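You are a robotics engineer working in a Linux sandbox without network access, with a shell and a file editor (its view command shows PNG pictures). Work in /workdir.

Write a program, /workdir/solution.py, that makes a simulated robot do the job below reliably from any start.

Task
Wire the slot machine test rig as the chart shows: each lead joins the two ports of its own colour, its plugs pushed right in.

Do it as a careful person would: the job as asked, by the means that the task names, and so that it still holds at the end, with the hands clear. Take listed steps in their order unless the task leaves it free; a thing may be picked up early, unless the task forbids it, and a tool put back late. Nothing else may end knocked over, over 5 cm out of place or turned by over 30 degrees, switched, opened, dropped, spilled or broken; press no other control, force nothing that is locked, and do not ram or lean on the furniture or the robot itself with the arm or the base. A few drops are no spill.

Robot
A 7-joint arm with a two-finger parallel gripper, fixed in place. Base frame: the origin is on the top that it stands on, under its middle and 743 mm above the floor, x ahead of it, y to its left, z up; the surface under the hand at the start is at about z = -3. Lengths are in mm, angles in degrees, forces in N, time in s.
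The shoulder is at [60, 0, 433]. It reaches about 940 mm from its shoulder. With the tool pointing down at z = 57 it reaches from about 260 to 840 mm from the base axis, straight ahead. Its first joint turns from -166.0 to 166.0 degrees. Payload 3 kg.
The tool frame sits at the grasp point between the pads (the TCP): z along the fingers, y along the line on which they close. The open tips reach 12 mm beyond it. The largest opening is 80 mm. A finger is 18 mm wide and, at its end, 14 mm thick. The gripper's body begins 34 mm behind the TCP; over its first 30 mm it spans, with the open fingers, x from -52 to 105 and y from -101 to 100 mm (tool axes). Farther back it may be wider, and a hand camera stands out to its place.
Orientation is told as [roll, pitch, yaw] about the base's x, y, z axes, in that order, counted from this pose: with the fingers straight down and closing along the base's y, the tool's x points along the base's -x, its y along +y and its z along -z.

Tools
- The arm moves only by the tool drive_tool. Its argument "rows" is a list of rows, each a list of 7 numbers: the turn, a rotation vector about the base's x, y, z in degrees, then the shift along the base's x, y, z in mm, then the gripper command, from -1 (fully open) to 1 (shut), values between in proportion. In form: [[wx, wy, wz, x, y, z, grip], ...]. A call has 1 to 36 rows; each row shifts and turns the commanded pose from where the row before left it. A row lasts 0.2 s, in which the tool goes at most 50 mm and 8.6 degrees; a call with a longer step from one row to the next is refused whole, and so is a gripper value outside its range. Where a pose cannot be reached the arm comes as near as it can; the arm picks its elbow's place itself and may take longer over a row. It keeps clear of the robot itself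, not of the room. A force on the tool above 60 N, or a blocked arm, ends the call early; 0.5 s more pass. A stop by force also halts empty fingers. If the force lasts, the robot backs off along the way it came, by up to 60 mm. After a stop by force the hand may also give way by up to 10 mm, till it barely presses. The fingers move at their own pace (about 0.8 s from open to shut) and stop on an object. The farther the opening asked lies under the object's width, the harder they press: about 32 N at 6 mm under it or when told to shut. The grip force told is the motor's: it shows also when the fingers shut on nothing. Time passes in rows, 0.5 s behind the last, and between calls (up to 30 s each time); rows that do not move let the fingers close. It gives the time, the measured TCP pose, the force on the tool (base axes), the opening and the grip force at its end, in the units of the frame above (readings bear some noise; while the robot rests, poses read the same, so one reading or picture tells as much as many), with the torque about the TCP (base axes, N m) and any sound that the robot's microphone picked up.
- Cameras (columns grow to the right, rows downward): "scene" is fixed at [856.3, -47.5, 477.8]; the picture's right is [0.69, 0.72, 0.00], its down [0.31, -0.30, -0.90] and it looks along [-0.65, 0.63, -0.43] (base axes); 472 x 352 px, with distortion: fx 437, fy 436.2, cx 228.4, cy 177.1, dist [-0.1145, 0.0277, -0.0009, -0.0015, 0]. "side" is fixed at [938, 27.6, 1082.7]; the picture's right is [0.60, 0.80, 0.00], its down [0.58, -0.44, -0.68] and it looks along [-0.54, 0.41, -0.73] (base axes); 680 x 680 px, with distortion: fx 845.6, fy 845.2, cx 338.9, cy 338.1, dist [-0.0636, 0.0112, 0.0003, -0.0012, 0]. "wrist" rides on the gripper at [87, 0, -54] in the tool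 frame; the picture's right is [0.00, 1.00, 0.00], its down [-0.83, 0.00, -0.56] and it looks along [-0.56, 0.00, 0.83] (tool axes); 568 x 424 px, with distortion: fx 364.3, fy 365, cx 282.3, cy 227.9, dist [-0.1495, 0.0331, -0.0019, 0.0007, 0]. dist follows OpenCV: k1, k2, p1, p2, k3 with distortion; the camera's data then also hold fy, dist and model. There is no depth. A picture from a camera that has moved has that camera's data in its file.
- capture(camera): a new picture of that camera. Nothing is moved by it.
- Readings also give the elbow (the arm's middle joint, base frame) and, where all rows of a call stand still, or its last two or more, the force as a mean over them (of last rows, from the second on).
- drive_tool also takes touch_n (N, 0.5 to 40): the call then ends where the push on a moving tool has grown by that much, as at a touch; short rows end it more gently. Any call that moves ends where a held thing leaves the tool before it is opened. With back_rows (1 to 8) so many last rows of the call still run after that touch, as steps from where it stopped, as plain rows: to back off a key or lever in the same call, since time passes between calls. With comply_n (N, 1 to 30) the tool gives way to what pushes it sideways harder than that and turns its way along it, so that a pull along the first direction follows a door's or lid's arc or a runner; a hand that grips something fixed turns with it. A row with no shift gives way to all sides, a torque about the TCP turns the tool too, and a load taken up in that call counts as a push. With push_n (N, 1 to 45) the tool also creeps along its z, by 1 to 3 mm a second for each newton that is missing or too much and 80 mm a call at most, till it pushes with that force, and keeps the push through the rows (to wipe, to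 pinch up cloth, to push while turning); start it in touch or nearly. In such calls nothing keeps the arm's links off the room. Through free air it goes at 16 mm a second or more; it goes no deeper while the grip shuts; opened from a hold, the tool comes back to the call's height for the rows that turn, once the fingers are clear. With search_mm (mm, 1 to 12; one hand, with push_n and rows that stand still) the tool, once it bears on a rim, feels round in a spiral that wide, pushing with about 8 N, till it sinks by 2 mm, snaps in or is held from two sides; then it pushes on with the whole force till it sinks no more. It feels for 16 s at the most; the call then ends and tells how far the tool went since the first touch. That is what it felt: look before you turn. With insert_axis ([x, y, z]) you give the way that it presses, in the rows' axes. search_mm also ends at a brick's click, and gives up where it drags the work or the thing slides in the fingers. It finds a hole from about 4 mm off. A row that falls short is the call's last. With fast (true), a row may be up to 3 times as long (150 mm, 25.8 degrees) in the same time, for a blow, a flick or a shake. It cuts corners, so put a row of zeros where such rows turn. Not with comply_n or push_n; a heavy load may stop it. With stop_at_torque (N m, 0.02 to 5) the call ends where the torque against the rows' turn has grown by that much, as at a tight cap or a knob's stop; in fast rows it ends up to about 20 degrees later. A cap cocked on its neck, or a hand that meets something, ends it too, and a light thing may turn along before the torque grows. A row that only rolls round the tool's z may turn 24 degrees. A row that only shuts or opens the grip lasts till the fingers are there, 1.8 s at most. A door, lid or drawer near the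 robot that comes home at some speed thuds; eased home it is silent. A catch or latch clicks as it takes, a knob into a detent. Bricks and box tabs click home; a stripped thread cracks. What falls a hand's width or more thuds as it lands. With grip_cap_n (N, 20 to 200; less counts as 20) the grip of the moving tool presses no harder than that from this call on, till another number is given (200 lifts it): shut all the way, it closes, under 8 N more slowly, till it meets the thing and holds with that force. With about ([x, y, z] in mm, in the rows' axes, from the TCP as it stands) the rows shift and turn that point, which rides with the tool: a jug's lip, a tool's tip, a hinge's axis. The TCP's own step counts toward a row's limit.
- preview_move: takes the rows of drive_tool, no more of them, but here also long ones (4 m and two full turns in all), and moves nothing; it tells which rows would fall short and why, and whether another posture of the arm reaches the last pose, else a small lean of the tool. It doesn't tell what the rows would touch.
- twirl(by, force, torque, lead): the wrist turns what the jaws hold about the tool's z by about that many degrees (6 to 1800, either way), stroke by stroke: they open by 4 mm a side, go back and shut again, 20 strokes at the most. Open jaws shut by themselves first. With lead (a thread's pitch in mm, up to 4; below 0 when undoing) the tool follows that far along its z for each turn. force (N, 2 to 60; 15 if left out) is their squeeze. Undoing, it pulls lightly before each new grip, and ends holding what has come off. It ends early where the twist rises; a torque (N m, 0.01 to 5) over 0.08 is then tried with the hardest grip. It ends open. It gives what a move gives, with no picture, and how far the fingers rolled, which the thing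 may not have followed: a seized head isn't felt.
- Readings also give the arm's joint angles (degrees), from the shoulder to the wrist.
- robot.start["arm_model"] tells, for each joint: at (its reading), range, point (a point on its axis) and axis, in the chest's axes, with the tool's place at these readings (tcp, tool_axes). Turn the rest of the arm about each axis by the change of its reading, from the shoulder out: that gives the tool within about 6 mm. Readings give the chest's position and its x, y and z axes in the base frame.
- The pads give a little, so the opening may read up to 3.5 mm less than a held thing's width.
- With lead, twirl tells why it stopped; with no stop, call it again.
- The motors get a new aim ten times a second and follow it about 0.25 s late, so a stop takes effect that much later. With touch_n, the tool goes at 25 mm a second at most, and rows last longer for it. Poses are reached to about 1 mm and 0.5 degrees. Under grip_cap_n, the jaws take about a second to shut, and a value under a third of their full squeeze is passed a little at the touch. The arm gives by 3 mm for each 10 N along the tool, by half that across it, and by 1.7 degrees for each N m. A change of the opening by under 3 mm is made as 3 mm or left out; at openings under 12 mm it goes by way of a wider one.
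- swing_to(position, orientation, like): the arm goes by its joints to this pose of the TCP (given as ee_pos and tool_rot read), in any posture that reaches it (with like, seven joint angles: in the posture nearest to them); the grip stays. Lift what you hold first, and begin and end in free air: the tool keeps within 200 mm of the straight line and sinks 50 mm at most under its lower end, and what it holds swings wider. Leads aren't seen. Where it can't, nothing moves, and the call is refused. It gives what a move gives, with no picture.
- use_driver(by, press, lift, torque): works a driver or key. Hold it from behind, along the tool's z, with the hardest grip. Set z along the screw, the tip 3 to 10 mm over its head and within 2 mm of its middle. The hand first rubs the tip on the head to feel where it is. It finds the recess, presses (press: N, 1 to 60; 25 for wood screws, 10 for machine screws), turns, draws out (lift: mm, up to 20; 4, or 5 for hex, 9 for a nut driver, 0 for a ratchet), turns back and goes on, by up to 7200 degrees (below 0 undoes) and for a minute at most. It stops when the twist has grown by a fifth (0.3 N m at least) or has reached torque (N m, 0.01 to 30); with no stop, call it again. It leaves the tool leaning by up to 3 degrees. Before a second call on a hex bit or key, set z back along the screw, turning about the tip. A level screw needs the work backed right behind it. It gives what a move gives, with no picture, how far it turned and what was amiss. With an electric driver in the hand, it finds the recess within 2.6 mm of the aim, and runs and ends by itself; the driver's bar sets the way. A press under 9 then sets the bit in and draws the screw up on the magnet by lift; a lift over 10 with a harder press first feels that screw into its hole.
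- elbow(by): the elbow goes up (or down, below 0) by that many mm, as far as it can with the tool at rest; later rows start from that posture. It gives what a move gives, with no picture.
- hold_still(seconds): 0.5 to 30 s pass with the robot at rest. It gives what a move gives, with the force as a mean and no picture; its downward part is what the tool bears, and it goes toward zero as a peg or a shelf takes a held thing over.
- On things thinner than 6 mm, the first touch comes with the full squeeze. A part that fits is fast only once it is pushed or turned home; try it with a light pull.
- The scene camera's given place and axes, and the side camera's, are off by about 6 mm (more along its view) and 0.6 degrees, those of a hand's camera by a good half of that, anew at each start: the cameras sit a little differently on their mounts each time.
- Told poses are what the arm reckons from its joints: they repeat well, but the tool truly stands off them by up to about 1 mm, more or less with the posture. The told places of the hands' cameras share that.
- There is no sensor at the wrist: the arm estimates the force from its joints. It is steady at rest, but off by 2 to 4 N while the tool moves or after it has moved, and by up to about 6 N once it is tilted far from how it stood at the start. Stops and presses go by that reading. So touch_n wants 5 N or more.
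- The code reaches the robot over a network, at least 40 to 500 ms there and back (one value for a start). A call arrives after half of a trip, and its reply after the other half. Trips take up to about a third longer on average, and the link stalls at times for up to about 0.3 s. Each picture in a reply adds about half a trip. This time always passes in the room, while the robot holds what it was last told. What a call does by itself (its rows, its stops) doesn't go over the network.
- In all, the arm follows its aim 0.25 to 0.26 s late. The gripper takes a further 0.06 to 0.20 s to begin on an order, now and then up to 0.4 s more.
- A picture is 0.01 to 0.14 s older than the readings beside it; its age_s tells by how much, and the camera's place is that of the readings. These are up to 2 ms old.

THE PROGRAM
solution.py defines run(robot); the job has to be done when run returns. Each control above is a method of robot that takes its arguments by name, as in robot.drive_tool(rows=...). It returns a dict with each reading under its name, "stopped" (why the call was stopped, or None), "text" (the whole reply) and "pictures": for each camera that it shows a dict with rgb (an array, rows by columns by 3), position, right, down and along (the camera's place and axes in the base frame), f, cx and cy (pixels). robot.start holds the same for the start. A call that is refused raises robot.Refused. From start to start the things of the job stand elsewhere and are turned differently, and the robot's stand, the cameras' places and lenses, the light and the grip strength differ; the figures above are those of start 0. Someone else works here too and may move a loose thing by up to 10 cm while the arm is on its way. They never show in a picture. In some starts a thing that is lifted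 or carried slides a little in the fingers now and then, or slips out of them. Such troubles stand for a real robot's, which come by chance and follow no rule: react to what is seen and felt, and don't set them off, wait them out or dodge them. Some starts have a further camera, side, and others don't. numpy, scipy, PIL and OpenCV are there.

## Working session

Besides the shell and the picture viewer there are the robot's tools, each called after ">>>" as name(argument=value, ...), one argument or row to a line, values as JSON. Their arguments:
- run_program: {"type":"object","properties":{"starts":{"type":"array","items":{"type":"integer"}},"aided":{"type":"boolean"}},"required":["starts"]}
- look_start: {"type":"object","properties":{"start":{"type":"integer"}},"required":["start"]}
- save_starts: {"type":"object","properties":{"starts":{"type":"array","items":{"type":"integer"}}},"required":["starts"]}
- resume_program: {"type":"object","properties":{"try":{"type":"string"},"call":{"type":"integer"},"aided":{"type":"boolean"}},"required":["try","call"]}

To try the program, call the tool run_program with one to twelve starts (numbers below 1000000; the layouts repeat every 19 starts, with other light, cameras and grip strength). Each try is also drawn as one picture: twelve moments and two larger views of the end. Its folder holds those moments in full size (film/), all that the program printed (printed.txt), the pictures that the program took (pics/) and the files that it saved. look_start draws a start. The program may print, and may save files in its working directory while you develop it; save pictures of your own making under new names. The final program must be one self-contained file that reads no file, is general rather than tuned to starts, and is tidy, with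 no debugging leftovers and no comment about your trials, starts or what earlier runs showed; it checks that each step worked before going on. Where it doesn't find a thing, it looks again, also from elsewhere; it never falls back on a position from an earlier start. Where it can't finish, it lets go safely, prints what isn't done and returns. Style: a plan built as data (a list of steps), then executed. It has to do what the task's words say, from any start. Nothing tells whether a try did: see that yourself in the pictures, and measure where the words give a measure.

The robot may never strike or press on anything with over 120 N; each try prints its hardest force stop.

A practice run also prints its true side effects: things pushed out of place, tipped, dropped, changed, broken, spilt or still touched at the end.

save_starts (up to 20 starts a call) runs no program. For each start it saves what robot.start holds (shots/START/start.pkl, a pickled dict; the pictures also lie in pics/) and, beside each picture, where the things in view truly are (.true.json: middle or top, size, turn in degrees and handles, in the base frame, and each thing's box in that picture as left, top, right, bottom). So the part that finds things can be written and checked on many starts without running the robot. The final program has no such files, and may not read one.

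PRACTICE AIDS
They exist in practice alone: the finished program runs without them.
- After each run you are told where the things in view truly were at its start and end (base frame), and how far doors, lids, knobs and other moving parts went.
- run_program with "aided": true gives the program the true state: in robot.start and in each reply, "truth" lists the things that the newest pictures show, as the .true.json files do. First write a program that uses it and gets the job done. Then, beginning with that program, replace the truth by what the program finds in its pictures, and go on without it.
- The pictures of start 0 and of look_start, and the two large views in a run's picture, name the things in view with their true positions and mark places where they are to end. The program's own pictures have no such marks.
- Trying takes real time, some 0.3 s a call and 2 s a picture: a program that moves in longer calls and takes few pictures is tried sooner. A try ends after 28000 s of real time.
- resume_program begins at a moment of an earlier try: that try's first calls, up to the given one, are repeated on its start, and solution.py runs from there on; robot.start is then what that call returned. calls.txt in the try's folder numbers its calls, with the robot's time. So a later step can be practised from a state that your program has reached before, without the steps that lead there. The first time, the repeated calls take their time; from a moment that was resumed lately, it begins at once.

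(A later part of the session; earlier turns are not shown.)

View /tmp/side.png

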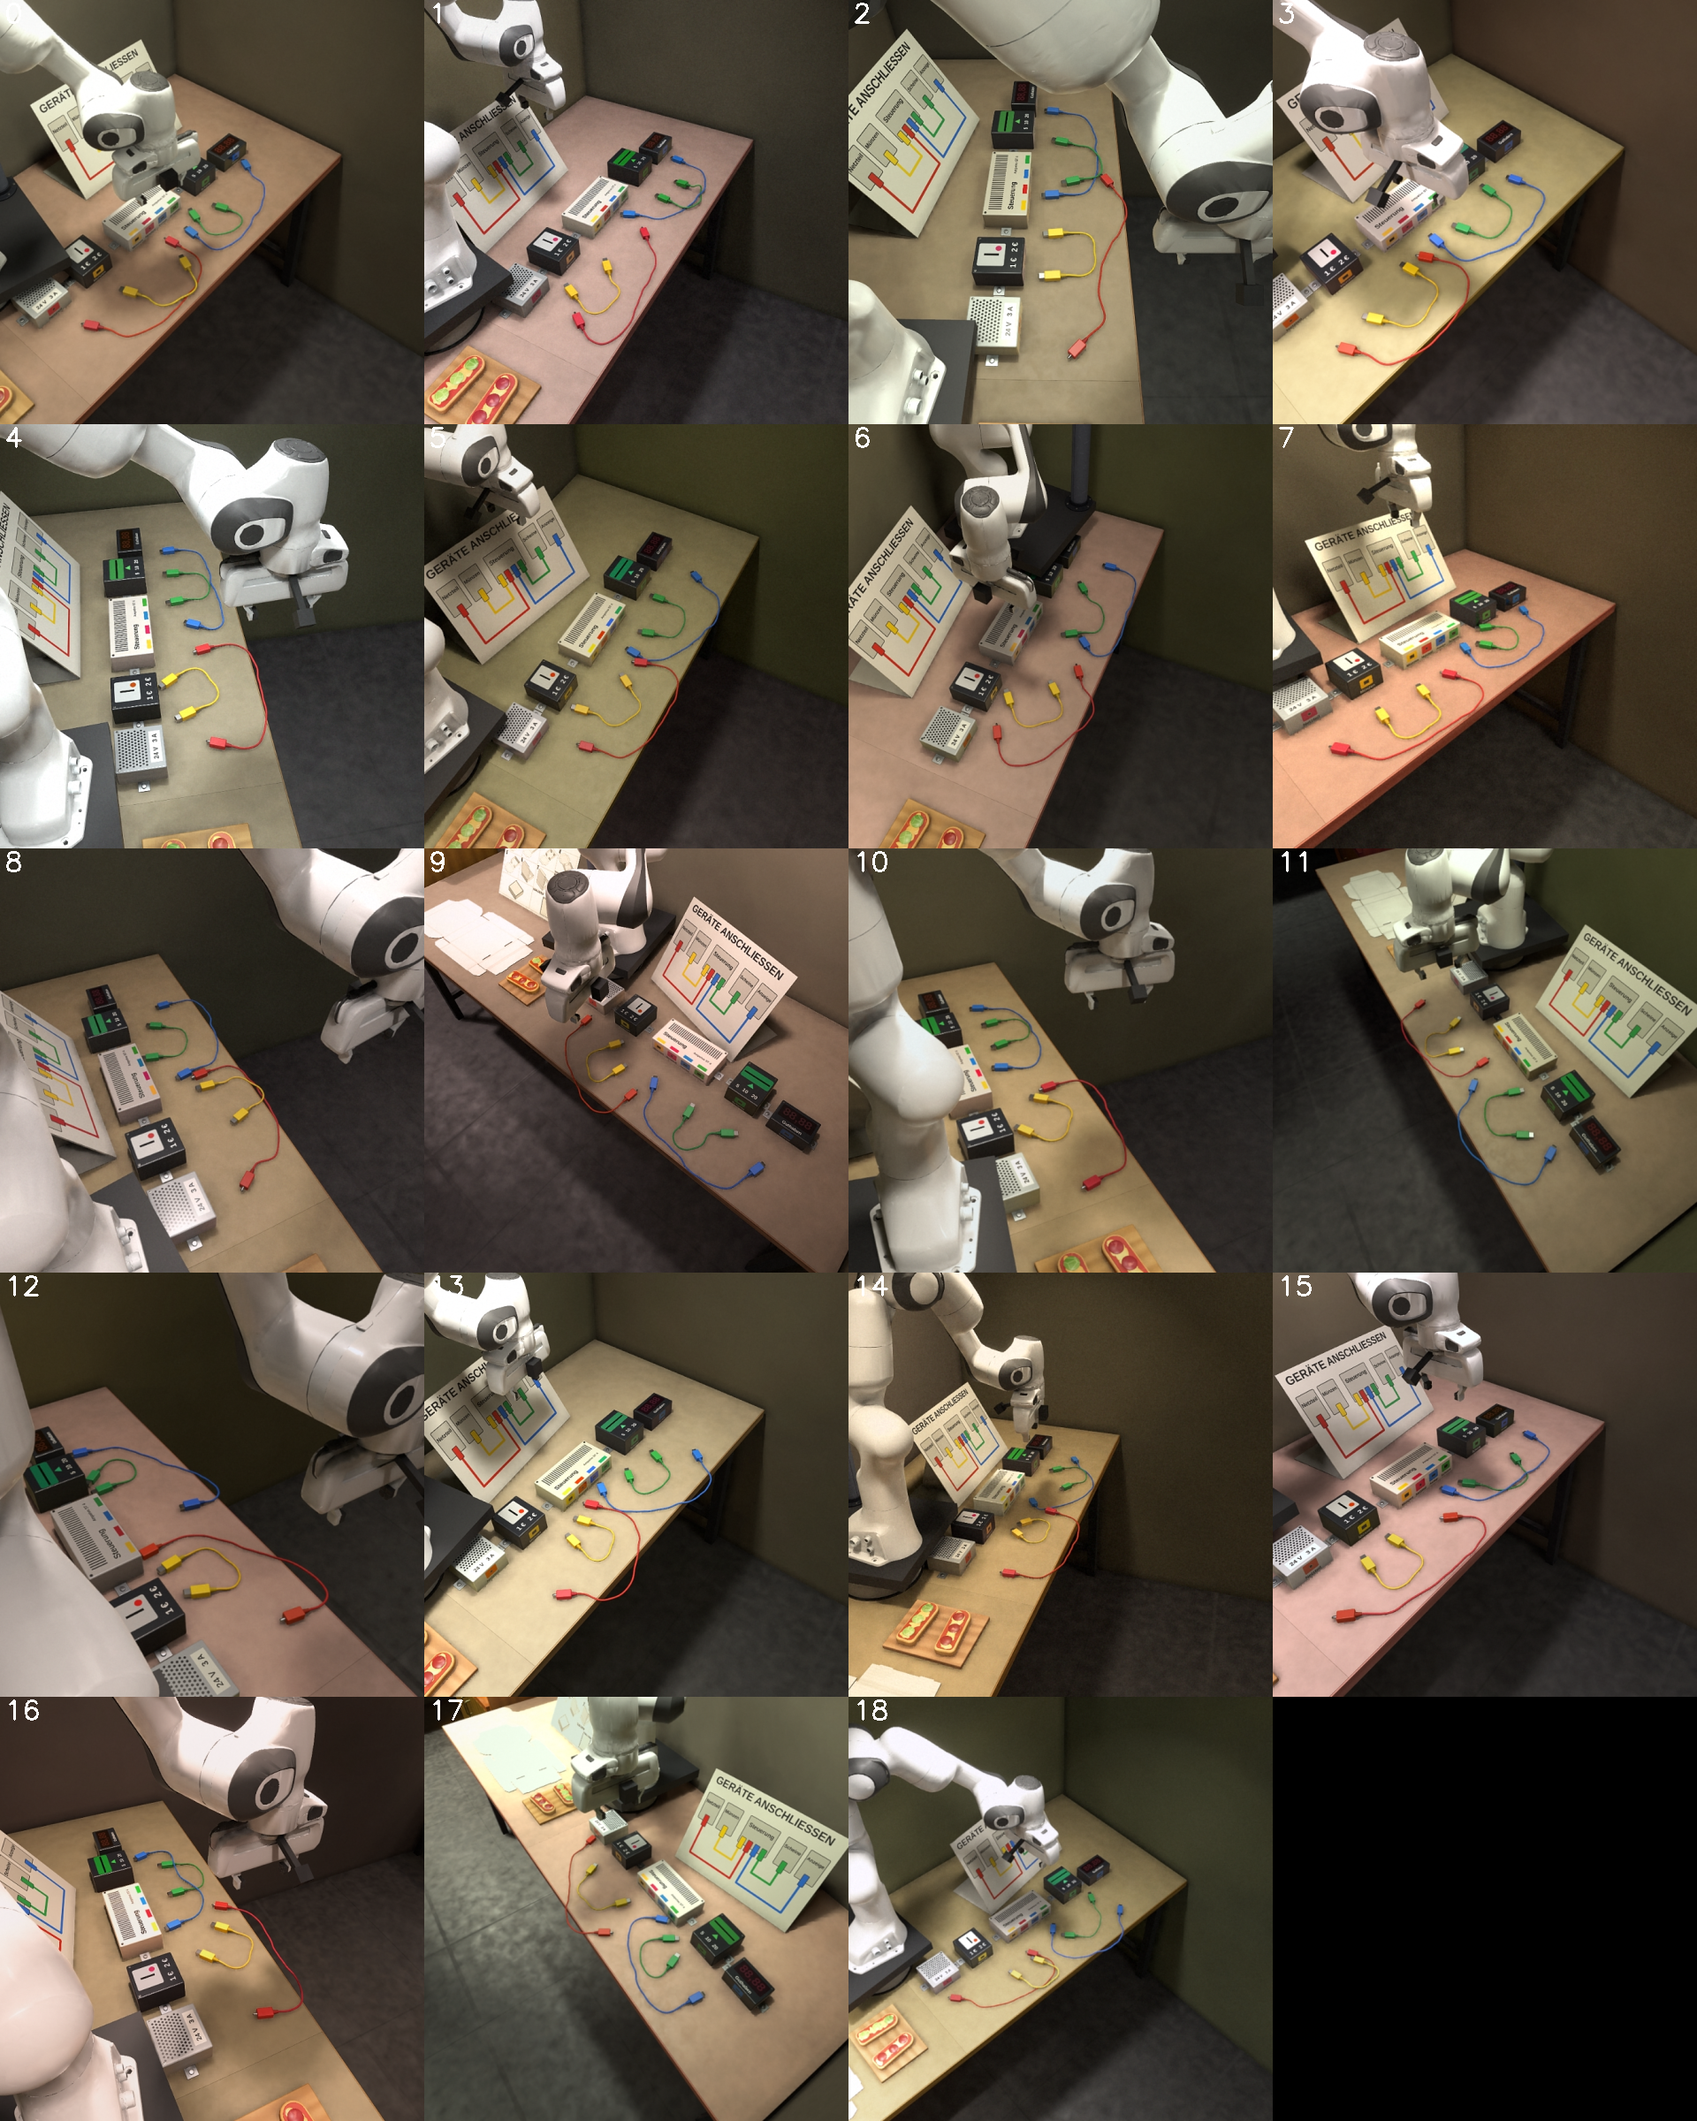

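View /tmp/wrist.png

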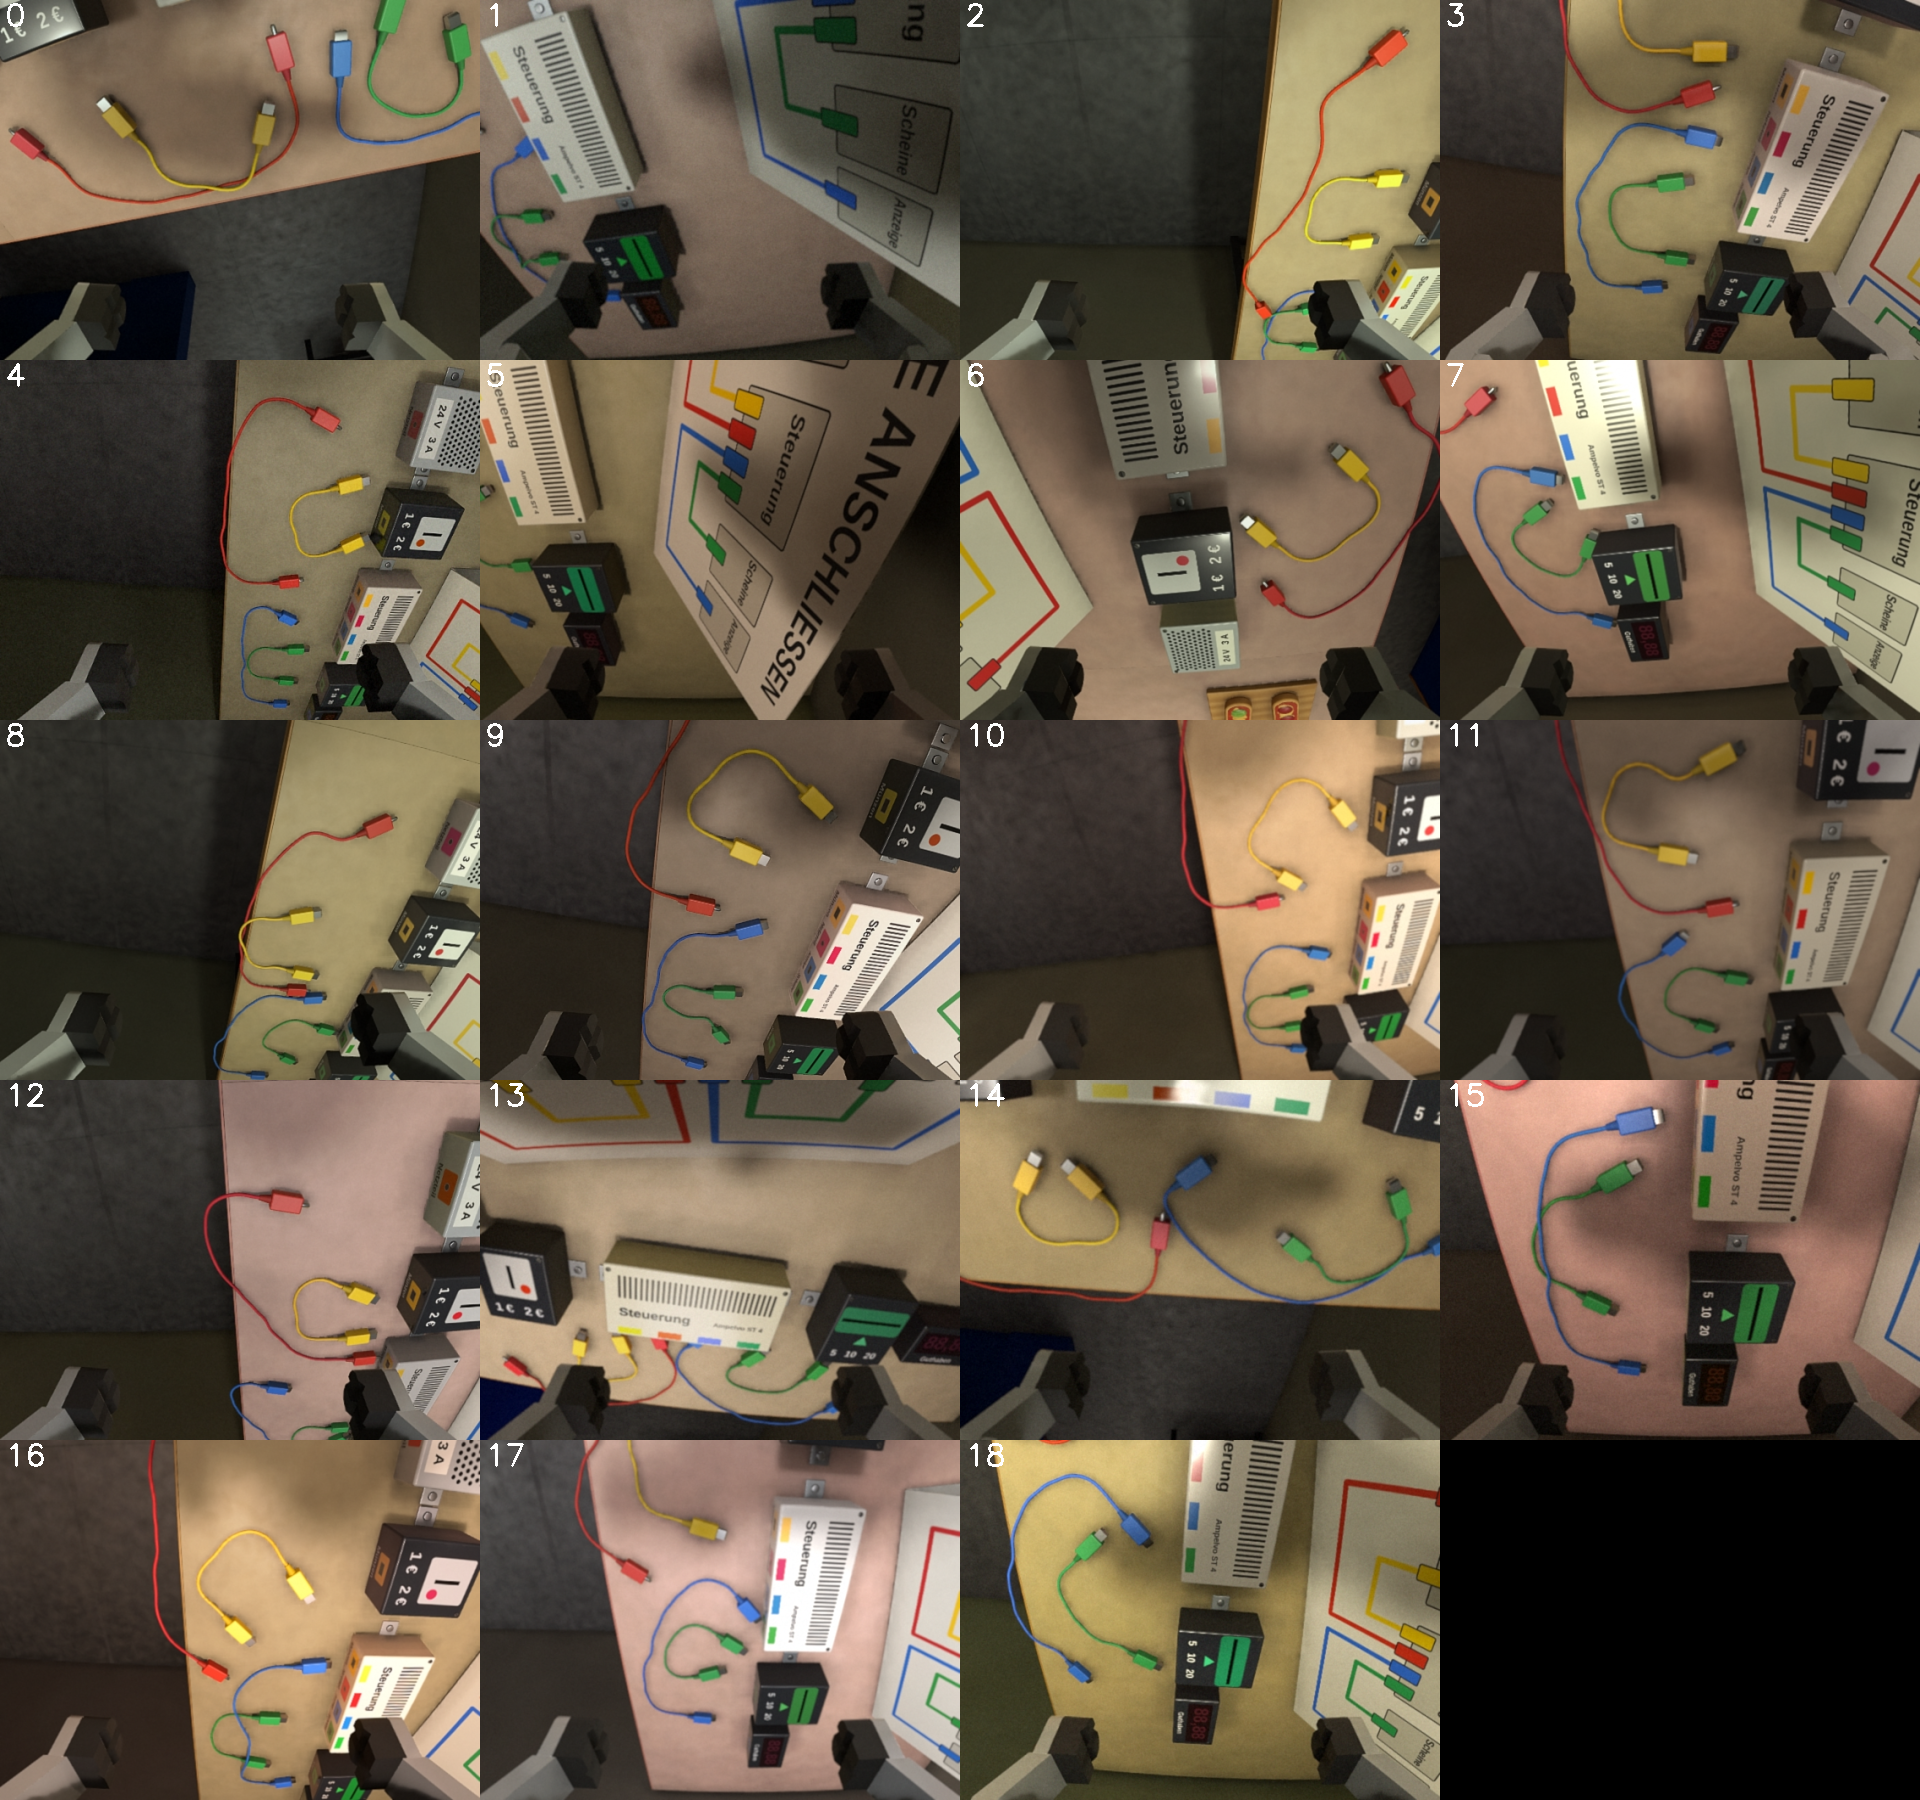

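```bash
cd /workdir; python3 -c "
import json,glob
for i in range(19):
    seen={}
    for f in glob.glob(f'shots/{i}/pics/*.true.json'):
        for t in json.load(open(f))['things']:
            seen[(t['name'],tuple(t['centre']))]=t
    print(i, sorted(set(k[0] for k in seen if 'plug' not in k[0] and 'lead' not in k[0])))
    print('   ',' | '.join(f\"{t['name'][0]} {t['centre'][0]:.0f},{t['centre'][1]:.0f},{t['centre'][2]:.0f} y{t.get('yaw')} t{t.get('tilt')}\" for k,t in sorted(seen.items()) if 'plug' in k[0]))
print(set((t['name'],tuple(t['size'])) for f in glob.glob('shots/*/pics/*.true.json') for t in json.load(open(f))['things'] if 'size' in t))
"
python3 -c "
import cv2,numpy as np
a=cv2.imread('shots/9/pics/000_side.png')[60:560,200:680]
b=cv2.imread('shots/7/pics/000_side.png')[100:600,0:480]
cv2.imwrite('/tmp/a.png',cv2.resize(np.hstack([a,b]),None,fx=2,fy=2,interpolation=cv2.INTER_CUBIC))
"
```

```text
0 []
    b 76,817,4 y75.0 t90 | b 193,532,4 y98.0 t90 | g 147,573,4 y83.0 t90 | g 168,652,4 y120.0 t90 | r 188,473,4 y110.0 t90 | r 281,183,4 y131.0 t90 | y 255,303,4 y124.0 t90 | y 265,459,5 y80.0 t88
1 ['wiring chart']
    b 551,-134,2 y35.0 t90 | b 857,-84,2 y3.0 t90 | g 669,-167,2 y4.0 t90 | g 759,-170,5 y0.0 t78 | r 197,-279,2 y-24.0 t90 | r 516,-217,2 y-34.0 t90 | y 246,-206,2 y-15.0 t90 | y 361,-218,2 y-35.0 t90
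2 ['salami baguette']
    b 511,-257,4 y5.0 t90 | b 827,-253,4 y-8.0 t90 | g 555,-306,5 y14.0 t88 | g 699,-278,4 y-15.0 t90 | r 132,-312,4 y47.0 t90 | r 557,-393,4 y-59.0 t90 | y 288,-260,4 y3.0 t90 | y 396,-266,4 y6.0 t90
3 []
    b 386,-377,4 y-13.0 t90 | b 651,-446,4 y6.0 t90 | g 448,-410,4 y8.0 t90 | g 583,-404,4 y-11.0 t90 | r 77,-369,4 y17.0 t90 | r 337,-381,4 y19.0 t90 | y 157,-375,4 y19.0 t90 | y 292,-369,4 y1.0 t90
4 []
    b 466,-363,-2 y-32.0 t90 | b 779,-352,-2 y-2.0 t90 | g 561,-335,-2 y2.0 t90 | g 675,-344,-2 y-8.0 t90 | r 114,-343,-2 y-26.0 t90 | r 379,-368,-2 y8.0 t90 | y 202,-294,-2 y17.0 t90 | y 301,-271,-2 y30.0 t90
5 ['wiring chart']
    b 493,-271,2 y-5.0 t90 | b 825,-299,2 y-29.0 t90 | g 569,-272,2 y19.0 t90 | g 694,-239,2 y6.0 t90 | r 202,-309,2 y14.0 t90 | r 475,-304,2 y22.0 t90 | y 279,-243,2 y13.0 t90 | y 405,-298,2 y-30.0 t90
6 ['wiring chart']
    b -54,348,-2 y-169.0 t90 | b 244,414,-2 y148.0 t90 | g 68,313,-2 y143.0 t90 | g 234,365,-2 y-141.0 t90 | r 335,444,-2 y133.0 t90 | r 588,355,-2 y128.0 t90 | y 412,414,-2 y144.0 t90 | y 494,327,-2 y139.0 t90
7 ['wiring chart']
    b 484,-222,5 y-13.0 t90 | b 748,-181,5 y-21.0 t90 | g 537,-244,5 y33.0 t90 | g 592,-177,5 y63.0 t90 | r 88,-329,5 y36.0 t90 | r 388,-282,5 y31.0 t90 | y 194,-300,5 y-4.0 t90 | y 304,-292,5 y-5.0 t90
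8 ['salami baguette']
    b 378,-365,3 y3.0 t90 | b 661,-454,3 y-7.0 t90 | g 477,-321,3 y-24.0 t90 | g 587,-388,3 y-38.0 t90 | r 60,-324,3 y27.0 t90 | r 356,-398,3 y-5.0 t90 | y 196,-406,3 y11.0 t90 | y 314,-390,3 y-15.0 t90
9 []
    b 387,-398,6 y18.0 t90 | b 720,-488,6 y-27.0 t90 | g 509,-429,6 y-2.0 t90 | g 623,-434,6 y-62.0 t90 | r 91,-299,6 y-7.0 t90 | r 348,-461,6 y-15.0 t90 | y 221,-334,6 y-40.0 t90 | y 278,-406,6 y-24.0 t90
10 []
    b 526,-195,2 y-12.0 t90 | b 819,-168,2 y-11.0 t90 | g 625,-207,2 y19.0 t90 | g 732,-195,2 y12.0 t90 | r 119,-317,2 y20.0 t90 | r 425,-296,2 y14.0 t90 | y 291,-212,2 y-43.0 t90 | y 388,-268,2 y-28.0 t90
11 []
    b 508,-335,0 y47.0 t90 | b 773,-244,0 y32.0 t90 | g 575,-239,0 y-15.0 t90 | g 697,-281,0 y-28.0 t90 | r 141,-361,0 y25.0 t90 | r 447,-276,0 y12.0 t90 | y 269,-288,0 y29.0 t90 | y 373,-333,0 y-11.0 t90
12 ['courgette baguette', 'salami baguette', 'serving board']
    b 497,-369,-2 y-12.0 t90 | b 795,-227,-2 y-10.0 t90 | g 640,-227,-2 y3.0 t90 | g 691,-220,-2 y42.0 t90 | r 171,-384,-2 y-9.0 t90 | r 425,-236,-2 y6.0 t90 | y 295,-272,-2 y-22.0 t90 | y 376,-257,-2 y9.0 t90
13 ['wiring chart']
    b 304,451,3 y48.0 t90 | b 482,688,3 y48.0 t90 | g 344,528,3 y43.0 t90 | g 378,631,3 y60.0 t90 | r 308,393,3 y102.0 t90 | r 386,137,3 y122.0 t90 | y 316,337,3 y98.0 t90 | y 326,271,3 y69.0 t90
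14 ['wiring chart']
    b 320,413,3 y36.0 t90 | b 397,723,3 y34.0 t88 | g 347,644,3 y123.0 t90 | g 406,533,3 y142.0 t90 | r 348,63,3 y92.0 t90 | r 389,376,3 y79.0 t90 | y 318,239,3 y52.0 t90 | y 326,302,3 y130.0 t90
15 ['wiring chart']
    b 451,-295,0 y10.0 t90 | b 791,-334,0 y-11.0 t90 | g 503,-318,0 y27.0 t90 | g 664,-361,0 y-32.0 t90 | r 60,-362,0 y44.0 t90 | r 379,-358,0 y43.0 t90 | y 168,-304,0 y-16.0 t90 | y 250,-304,0 y2.0 t90
16 []
    b 400,-291,1 y6.0 t90 | b 714,-306,1 y12.0 t90 | g 511,-346,1 y-4.0 t90 | g 639,-364,1 y-17.0 t90 | r 86,-370,1 y-20.0 t90 | r 409,-432,1 y-37.0 t90 | y 274,-324,1 y-53.0 t90 | y 340,-397,1 y-48.0 t90
17 []
    b 535,-256,0 y-50.0 t90 | b 772,-331,0 y-7.0 t90 | g 597,-278,0 y-36.0 t90 | g 659,-313,0 y19.0 t90 | r 138,-255,0 y19.0 t90 | r 475,-416,0 y-36.0 t90 | y 255,-323,0 y25.0 t90 | y 418,-317,0 y-17.0 t90
18 ['wiring chart']
    b 503,-326,1 y-51.0 t90 | b 729,-444,1 y-55.0 t90 | g 524,-386,1 y39.0 t90 | g 703,-332,1 y-32.0 t90 | r 97,-289,1 y36.0 t90 | r 384,-346,1 y23.0 t90 | y 285,-365,1 y8.0 t90 | y 377,-380,2 y20.0 t88
{('courgette baguette', (132.0, 50.0, 22.0)), ('yellow plug', (19.0, 14.0, 59.0)), ('green plug', (19.0, 14.0, 59.0)), ('wiring chart', (420.0, 193.0, 265.0)), ('salami baguette', (132.0, 50.0, 22.0)), ('serving board', (160.0, 200.0, 12.0)), ('red plug', (19.0, 14.0, 56.0)), ('blue plug', (19.0, 14.0, 55.0))}
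```

View /tmp/a.png

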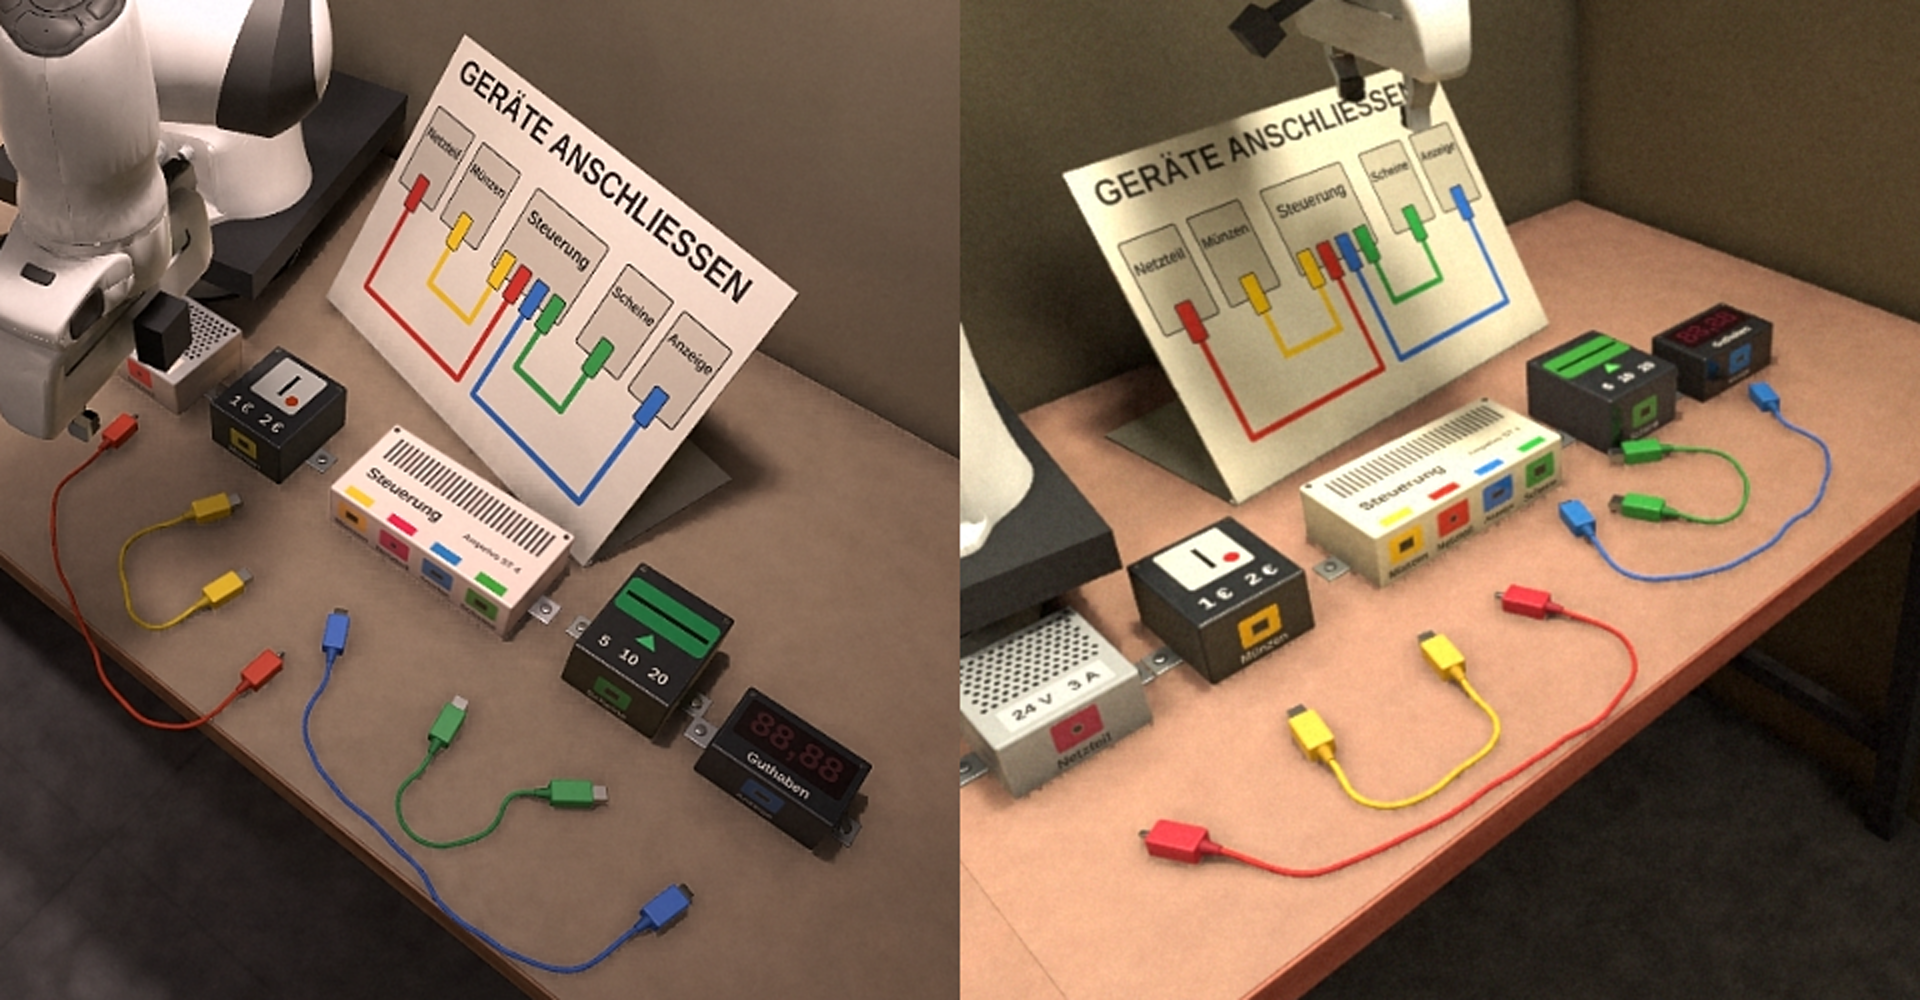

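View /tmp/scene.png

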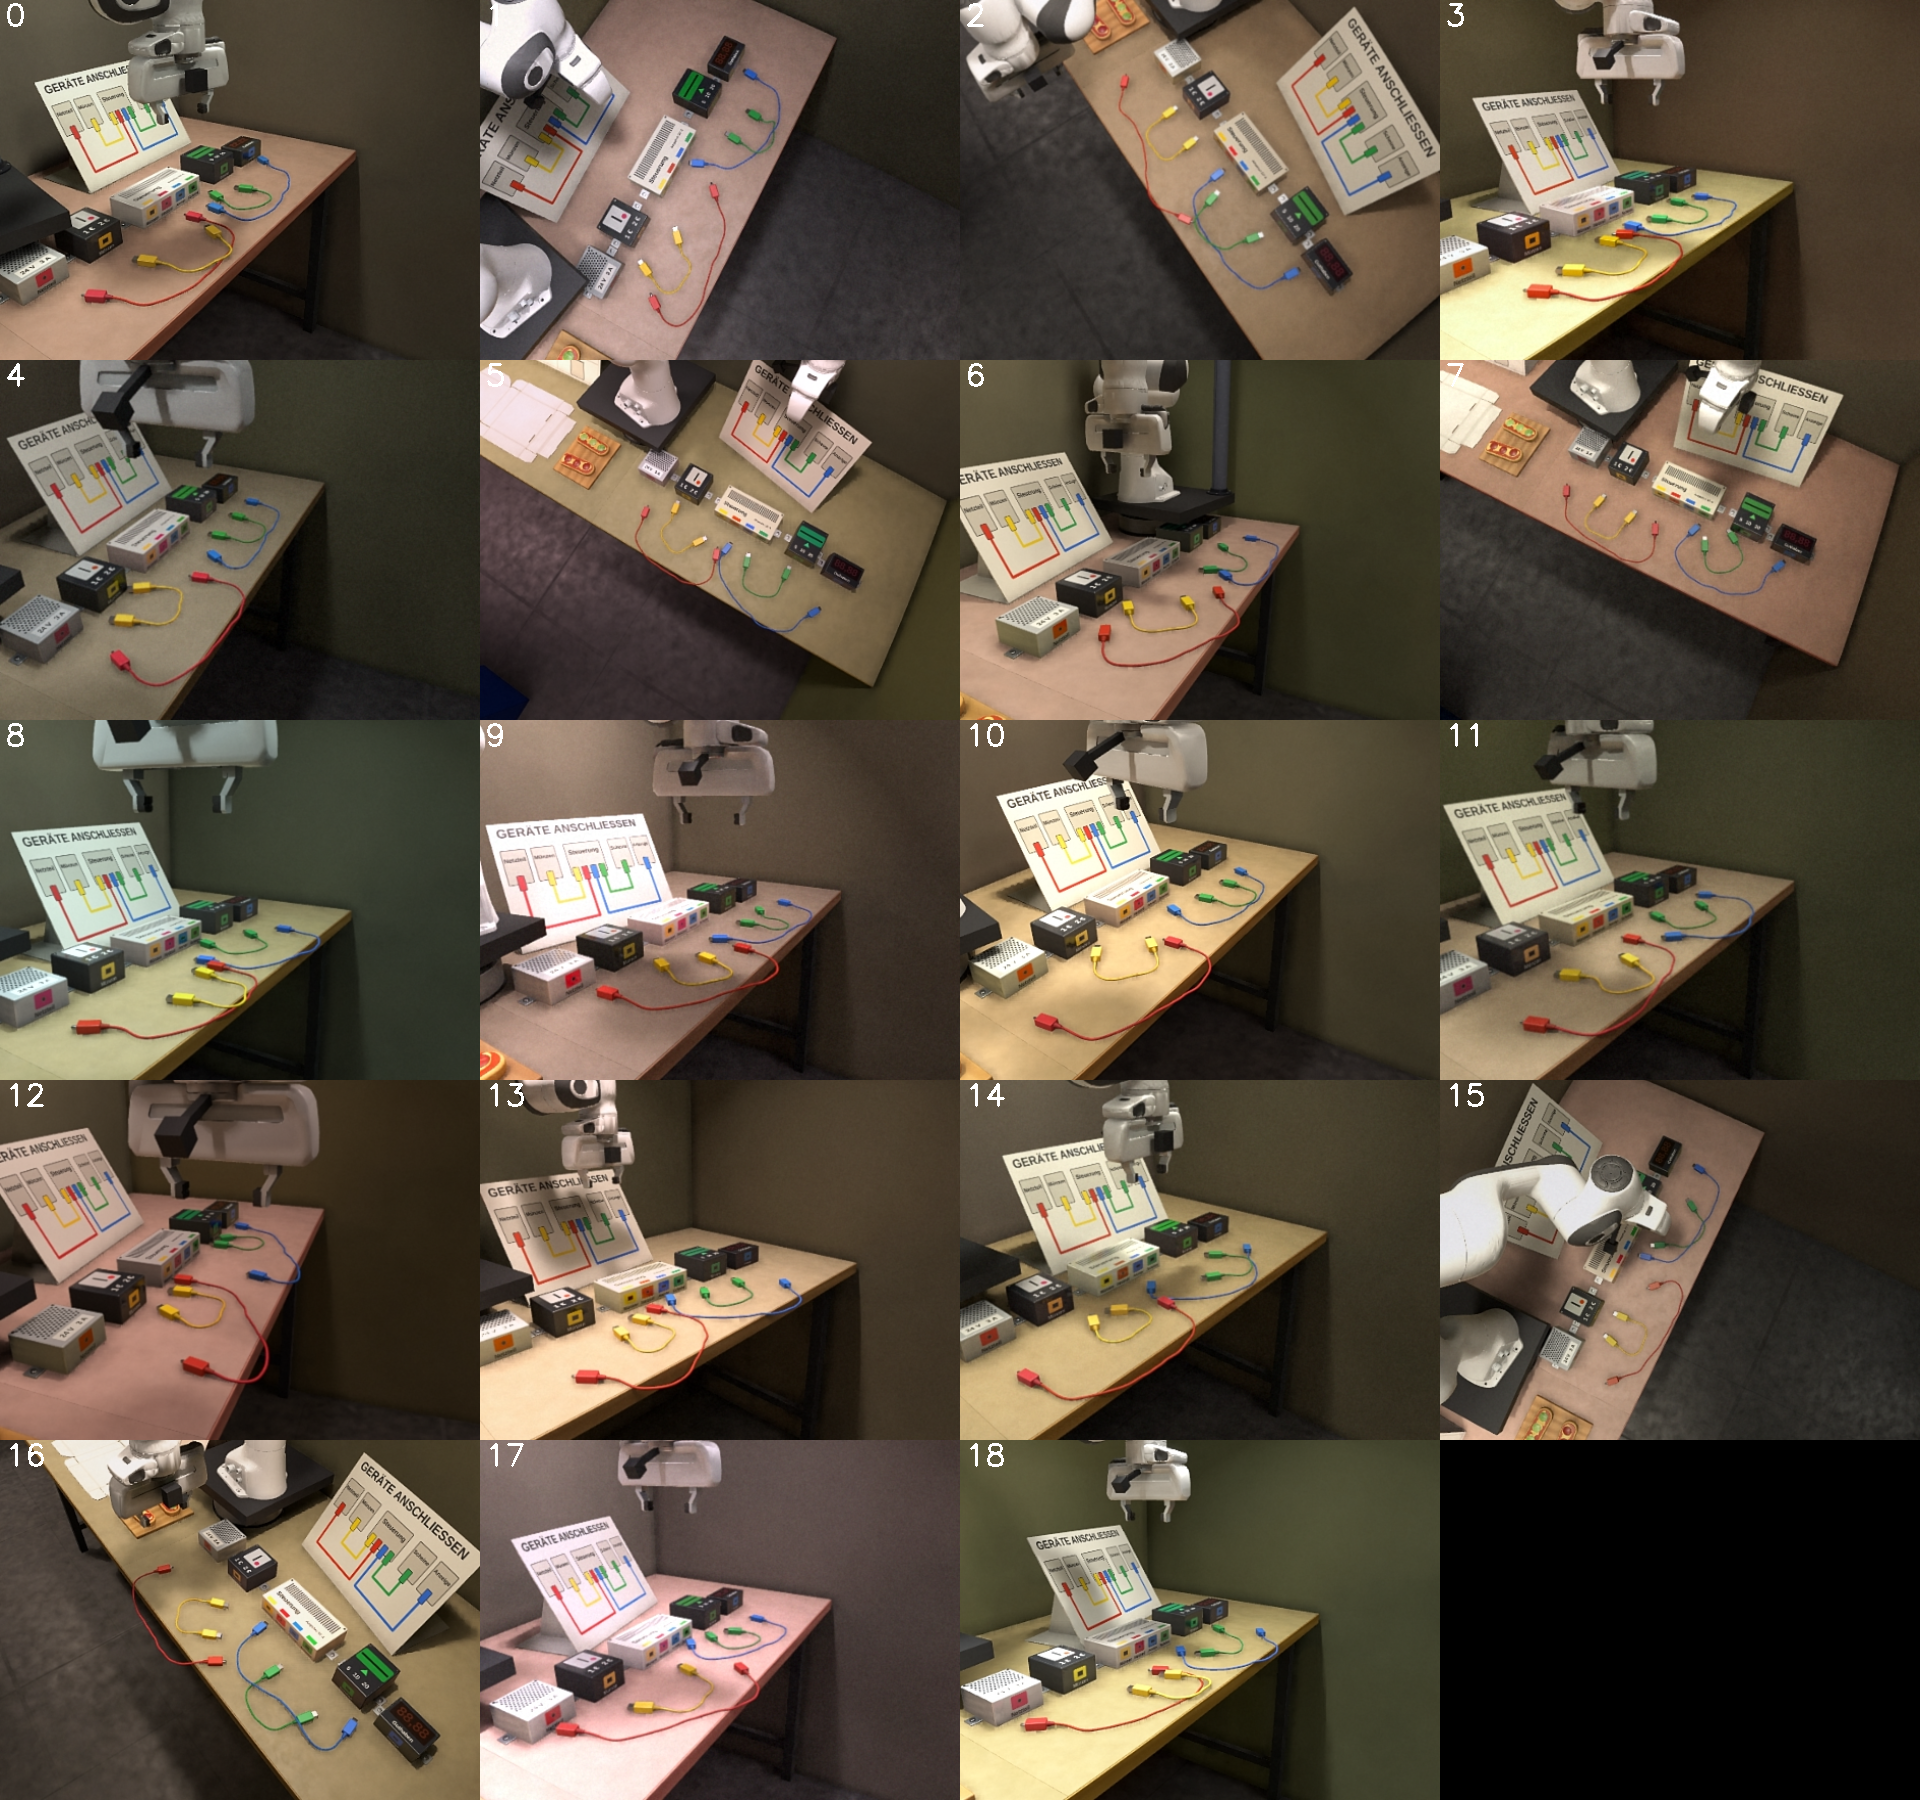

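```bash
mkdir -p /workdir/dev; cd /workdir; cat > dev/base.py <<'EOF'
import numpy as np, cv2, pickle
from scipy.spatial.transform import Rotation as Rot
R0=np.diag([-1.,1.,-1.])
def tool_R(r): return Rot.from_euler('xyz',r['tool_rot'],degrees=True).as_matrix()@R0
def hand_R(heading,tilt):
    h=np.radians(heading); t=np.radians(tilt)
    n=np.array([np.cos(h),np.sin(h),0]); up=np.array([0,0,1.])
    z=n*np.sin(t)-up*np.cos(t); x=n*np.cos(t)+up*np.sin(t)
    return np.column_stack([x,np.cross(z,x),z])
class Arm:
    def __init__(s,robot): s.robot=robot; s.last=robot.start; s.grip=-1; s.log=[]
    @property
    def p(s): return np.array(s.last['ee_pos'])
    @property
    def R(s): return tool_R(s.last)
    def rows(s,p,R,step=40,turn=7):
        d=np.array(p)-s.p; w=Rot.from_matrix(R@s.R.T).as_rotvec(degrees=True)
        n=int(max(1,np.ceil(np.linalg.norm(d)/step),np.ceil(np.linalg.norm(w)/turn)))
        return [[*map(float,w/n),*map(float,d/n),s.grip]]*n
    def go(s,p,R,step=40,turn=7,**kw):
        s.last=s.robot.drive_tool(rows=s.rows(p,R,step,turn),**kw)
        print('go',np.round(p,1),'->',s.last['ee_pos'],'rot err',np.round(Rot.from_matrix(R@s.R.T).as_rotvec(degrees=True),2),s.last['stopped'],s.last['wrist_force'],s.last['joint angles'],s.last['clock'])
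        return s.last
    def shot(s,cam='wrist'):
        r=s.robot.capture(camera=cam); s.last=r
        s.log.append({k:v for k,v in r.items()})
        return r['pictures'][cam]
    def save(s): pickle.dump(s.log,open('log.pkl','wb'))
EOF
cat > dev/e1.py <<'EOF'
def run(robot):
    a=Arm(robot)
    pl=[t for t in robot.start['truth'] if 'plug' in t['name']]
    a.go(a.p+[0,0,20],a.R); print(a.last['text']); print(a.last.keys(), a.last['pictures'].keys())
    hd=80
    n=np.array([np.cos(np.radians(hd)),np.sin(np.radians(hd)),0]);u=np.array([n[1],-n[0],0])
    a.go([350,-480,250],hand_R(hd,0))
    def cam_at(target,tilt,dist,hd=hd):
        R=hand_R(hd,tilt); al=R@np.array([-.56,0,.83]); c=np.array(target)-al*dist
        return c-R@np.array([87,0,-54.]),R
    a.go(*cam_at([400,-380,0],35,400)); a.shot(); print(a.last['text'])
    for tg in ([221,-334,6],[348,-461,6],[387,-398,6],[509,-429,6],[720,-488,6]):
        a.go(*cam_at(tg,35,150)); a.shot()
        a.go(*cam_at(tg,0,160)); a.shot()
    for tg in ([720,-390,25],[590,-350,25],[430,-310,25],[380,-300,25],[240,-250,25],[120,-220,25]):
        a.go(*cam_at(tg,35,260)); a.shot()
        a.go(*cam_at(tg,70,230)); a.shot(); a.shot('side')
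    a.save()
EOF
cat dev/base.py dev/e1.py > solution.py
```

```text
(no output)
```

>>> run_program(
  starts=[9],
  aided=true,
)

```text
start 9: the program crashed; ended at 7 s after 4 calls; force stops 0; side effects: none; picture: runs/002_start9/film.png
truly, at the start (base frame, mm): red lead middle [190.0, -470.0, -1.0]; red plug middle [348.0, -461.0, 6.0], turned -15.0 degrees; red plug middle [91.0, -299.0, 6.0], turned -7.0 degrees; yellow lead middle [209.0, -426.0, 1.0]; yellow plug middle [278.0, -406.0, 6.0], turned -24.0 degrees; yellow plug middle [221.0, -334.0, 6.0], turned -40.0 degrees; green lead middle [544.0, -493.0, 1.0]; green plug middle [509.0, -429.0, 6.0], turned -2.0 degrees; green plug middle [623.0, -434.0, 6.0], turned -62.0 degrees; blue lead middle [538.0, -529.0, 1.0]; blue plug middle [387.0, -398.0, 6.0], turned 18.0 degrees; blue plug middle [720.0, -488.0, 6.0], turned -27.0 degrees
truly, at the end (base frame, mm): red lead middle [190.0, -470.0, -1.0]; red plug middle [348.0, -461.0, 6.0], turned -15.0 degrees; red plug middle [91.0, -299.0, 6.0], turned -7.0 degrees; yellow lead middle [209.0, -426.0, 1.0]; yellow plug middle [278.0, -406.0, 6.0], turned -24.0 degrees; yellow plug middle [221.0, -334.0, 6.0], turned -40.0 degrees; green lead middle [544.0, -493.0, 1.0]; green plug middle [509.0, -429.0, 6.0], turned -2.0 degrees; green plug middle [623.0, -434.0, 6.0], turned -62.0 degrees; blue lead middle [538.0, -529.0, 1.0]; blue plug middle [387.0, -398.0, 6.0], turned 18.0 degrees; blue plug middle [720.0, -488.0, 6.0], turned -27.0 degrees; wiring chart middle [407.0, -39.0, 131.0], turned -27.0 degrees
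go [ 227.1 -437.8  305.5] -> [227.1, -437.0, 306.1] rot err [0. 0. 0.] None [-0.1, 0.0, -0.1] [-67.5, -2.5, -1.6, 142.2, -0.1, 40.3, -69.1] 0.9
clock: 0.9
ee_pos: [227.1, -437.0, 306.1]
tool_rot: [0.0, 0.0, 0.0]
wrist_force: [-0.1, 0.0, -0.1]
torque: [0.02, -0.06, -0.06]
gripper_width: 80.0
gripper_force: 0.0
joint angles: [-67.5, -2.5, -1.6, 142.2, -0.1, 40.3, -69.1]
elbow: [84.0, -64.0, 752.1]
joints allow a turn about the tool's z of: [180.0, -140.0]
chest position: [-0.1, -0.2, 433.2]
chest axes: [[1.0, 0.0, 0.0], [0.0, 1.0, 0.0], [0.0, 0.0, 1.0]]
dict_keys(['stopped', 'text', 'clock', 'ee_pos', 'tool_rot', 'wrist_force', 'torque', 'gripper_width', 'gripper_force', 'joint angles', 'elbow', "joints allow a turn about the tool's z of", 'chest position', 'chest axes', 'truth', 'pictures']) dict_keys([])
go [ 350 -480  250] -> [350.2, -481.1, 249.5] rot err [ 0.12  0.08 -0.  ] None [0.1, 0.3, 0.7] [-53.1, 17.5, -5.8, 124.8, 2.9, 37.7, 39.1] 4.7
go [ 391.8 -426.5  306.3] -> [391.9, -426.4, 307.7] rot err [-0.   0.  -0.2] None [-1.0, -0.2, -2.2] [-61.3, 22.5, 1.9, 105.7, 21.4, 80.5, 31.3] 6.7
taken
Traceback (most recent call last):
  File "solution.py", line 41, in run
    a.go(*cam_at(tg,35,150)); a.shot()
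    ~~~~^^^^^^^^^^^^^^^^^^^^
  File "solution.py", line 21, in go
    s.last=s.robot.drive_tool(rows=s.rows(p,R,step,turn),**kw)
                                   ~~~~~~^^^^^^^^^^^^^^^
  File "solution.py", line 17, in rows
    d=np.array(p)-s.p; w=Rot.from_matrix(R@s.R.T).as_rotvec(degrees=True)
                  ^^^
  File "solution.py", line 13, in p
    def p(s): return np.array(s.last['ee_pos'])
                              ~~~~~~^^^^^^^^^^
KeyError: 'ee_pos'
```

```bash
cd /workdir; python3 - <<'EOF'
s=open('dev/base.py').read()
s=s.replace("""r=s.robot.capture(camera=cam); s.last=r
        s.log.append({k:v for k,v in r.items()})""","""r=s.robot.capture(camera=cam)
        s.log.append({**s.last,'pictures':r['pictures']})""")
open('dev/base.py','w').write(s)
EOF
cat dev/base.py dev/e1.py > solution.py; ls runs/002_start9 runs/002_start9/*; cat runs/002_start9/calls.txt
```

```text
runs/002_start9/calls.txt
runs/002_start9/film.png
runs/002_start9/printed.txt
runs/002_start9/solution.py

runs/002_start9:
calls.txt
film
film.png
pics
printed.txt
solution.py

runs/002_start9/film:
00_0s.png
01_0s.png
02_0s.png
03_7s.png
04_7s.png
05_7s.png
06_7s.png
07_7s.png
08_7s.png
09_7s.png
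10_7s.png
11_7s.png

runs/002_start9/pics:
000_scene.json
000_scene.png
000_side.json
000_side.png
000_wrist.json
000_wrist.png
005_wrist.json
005_wrist.png
1 0.9 s drive_tool
2 4.7 s drive_tool
3 6.7 s drive_tool
4 6.9 s capture
```

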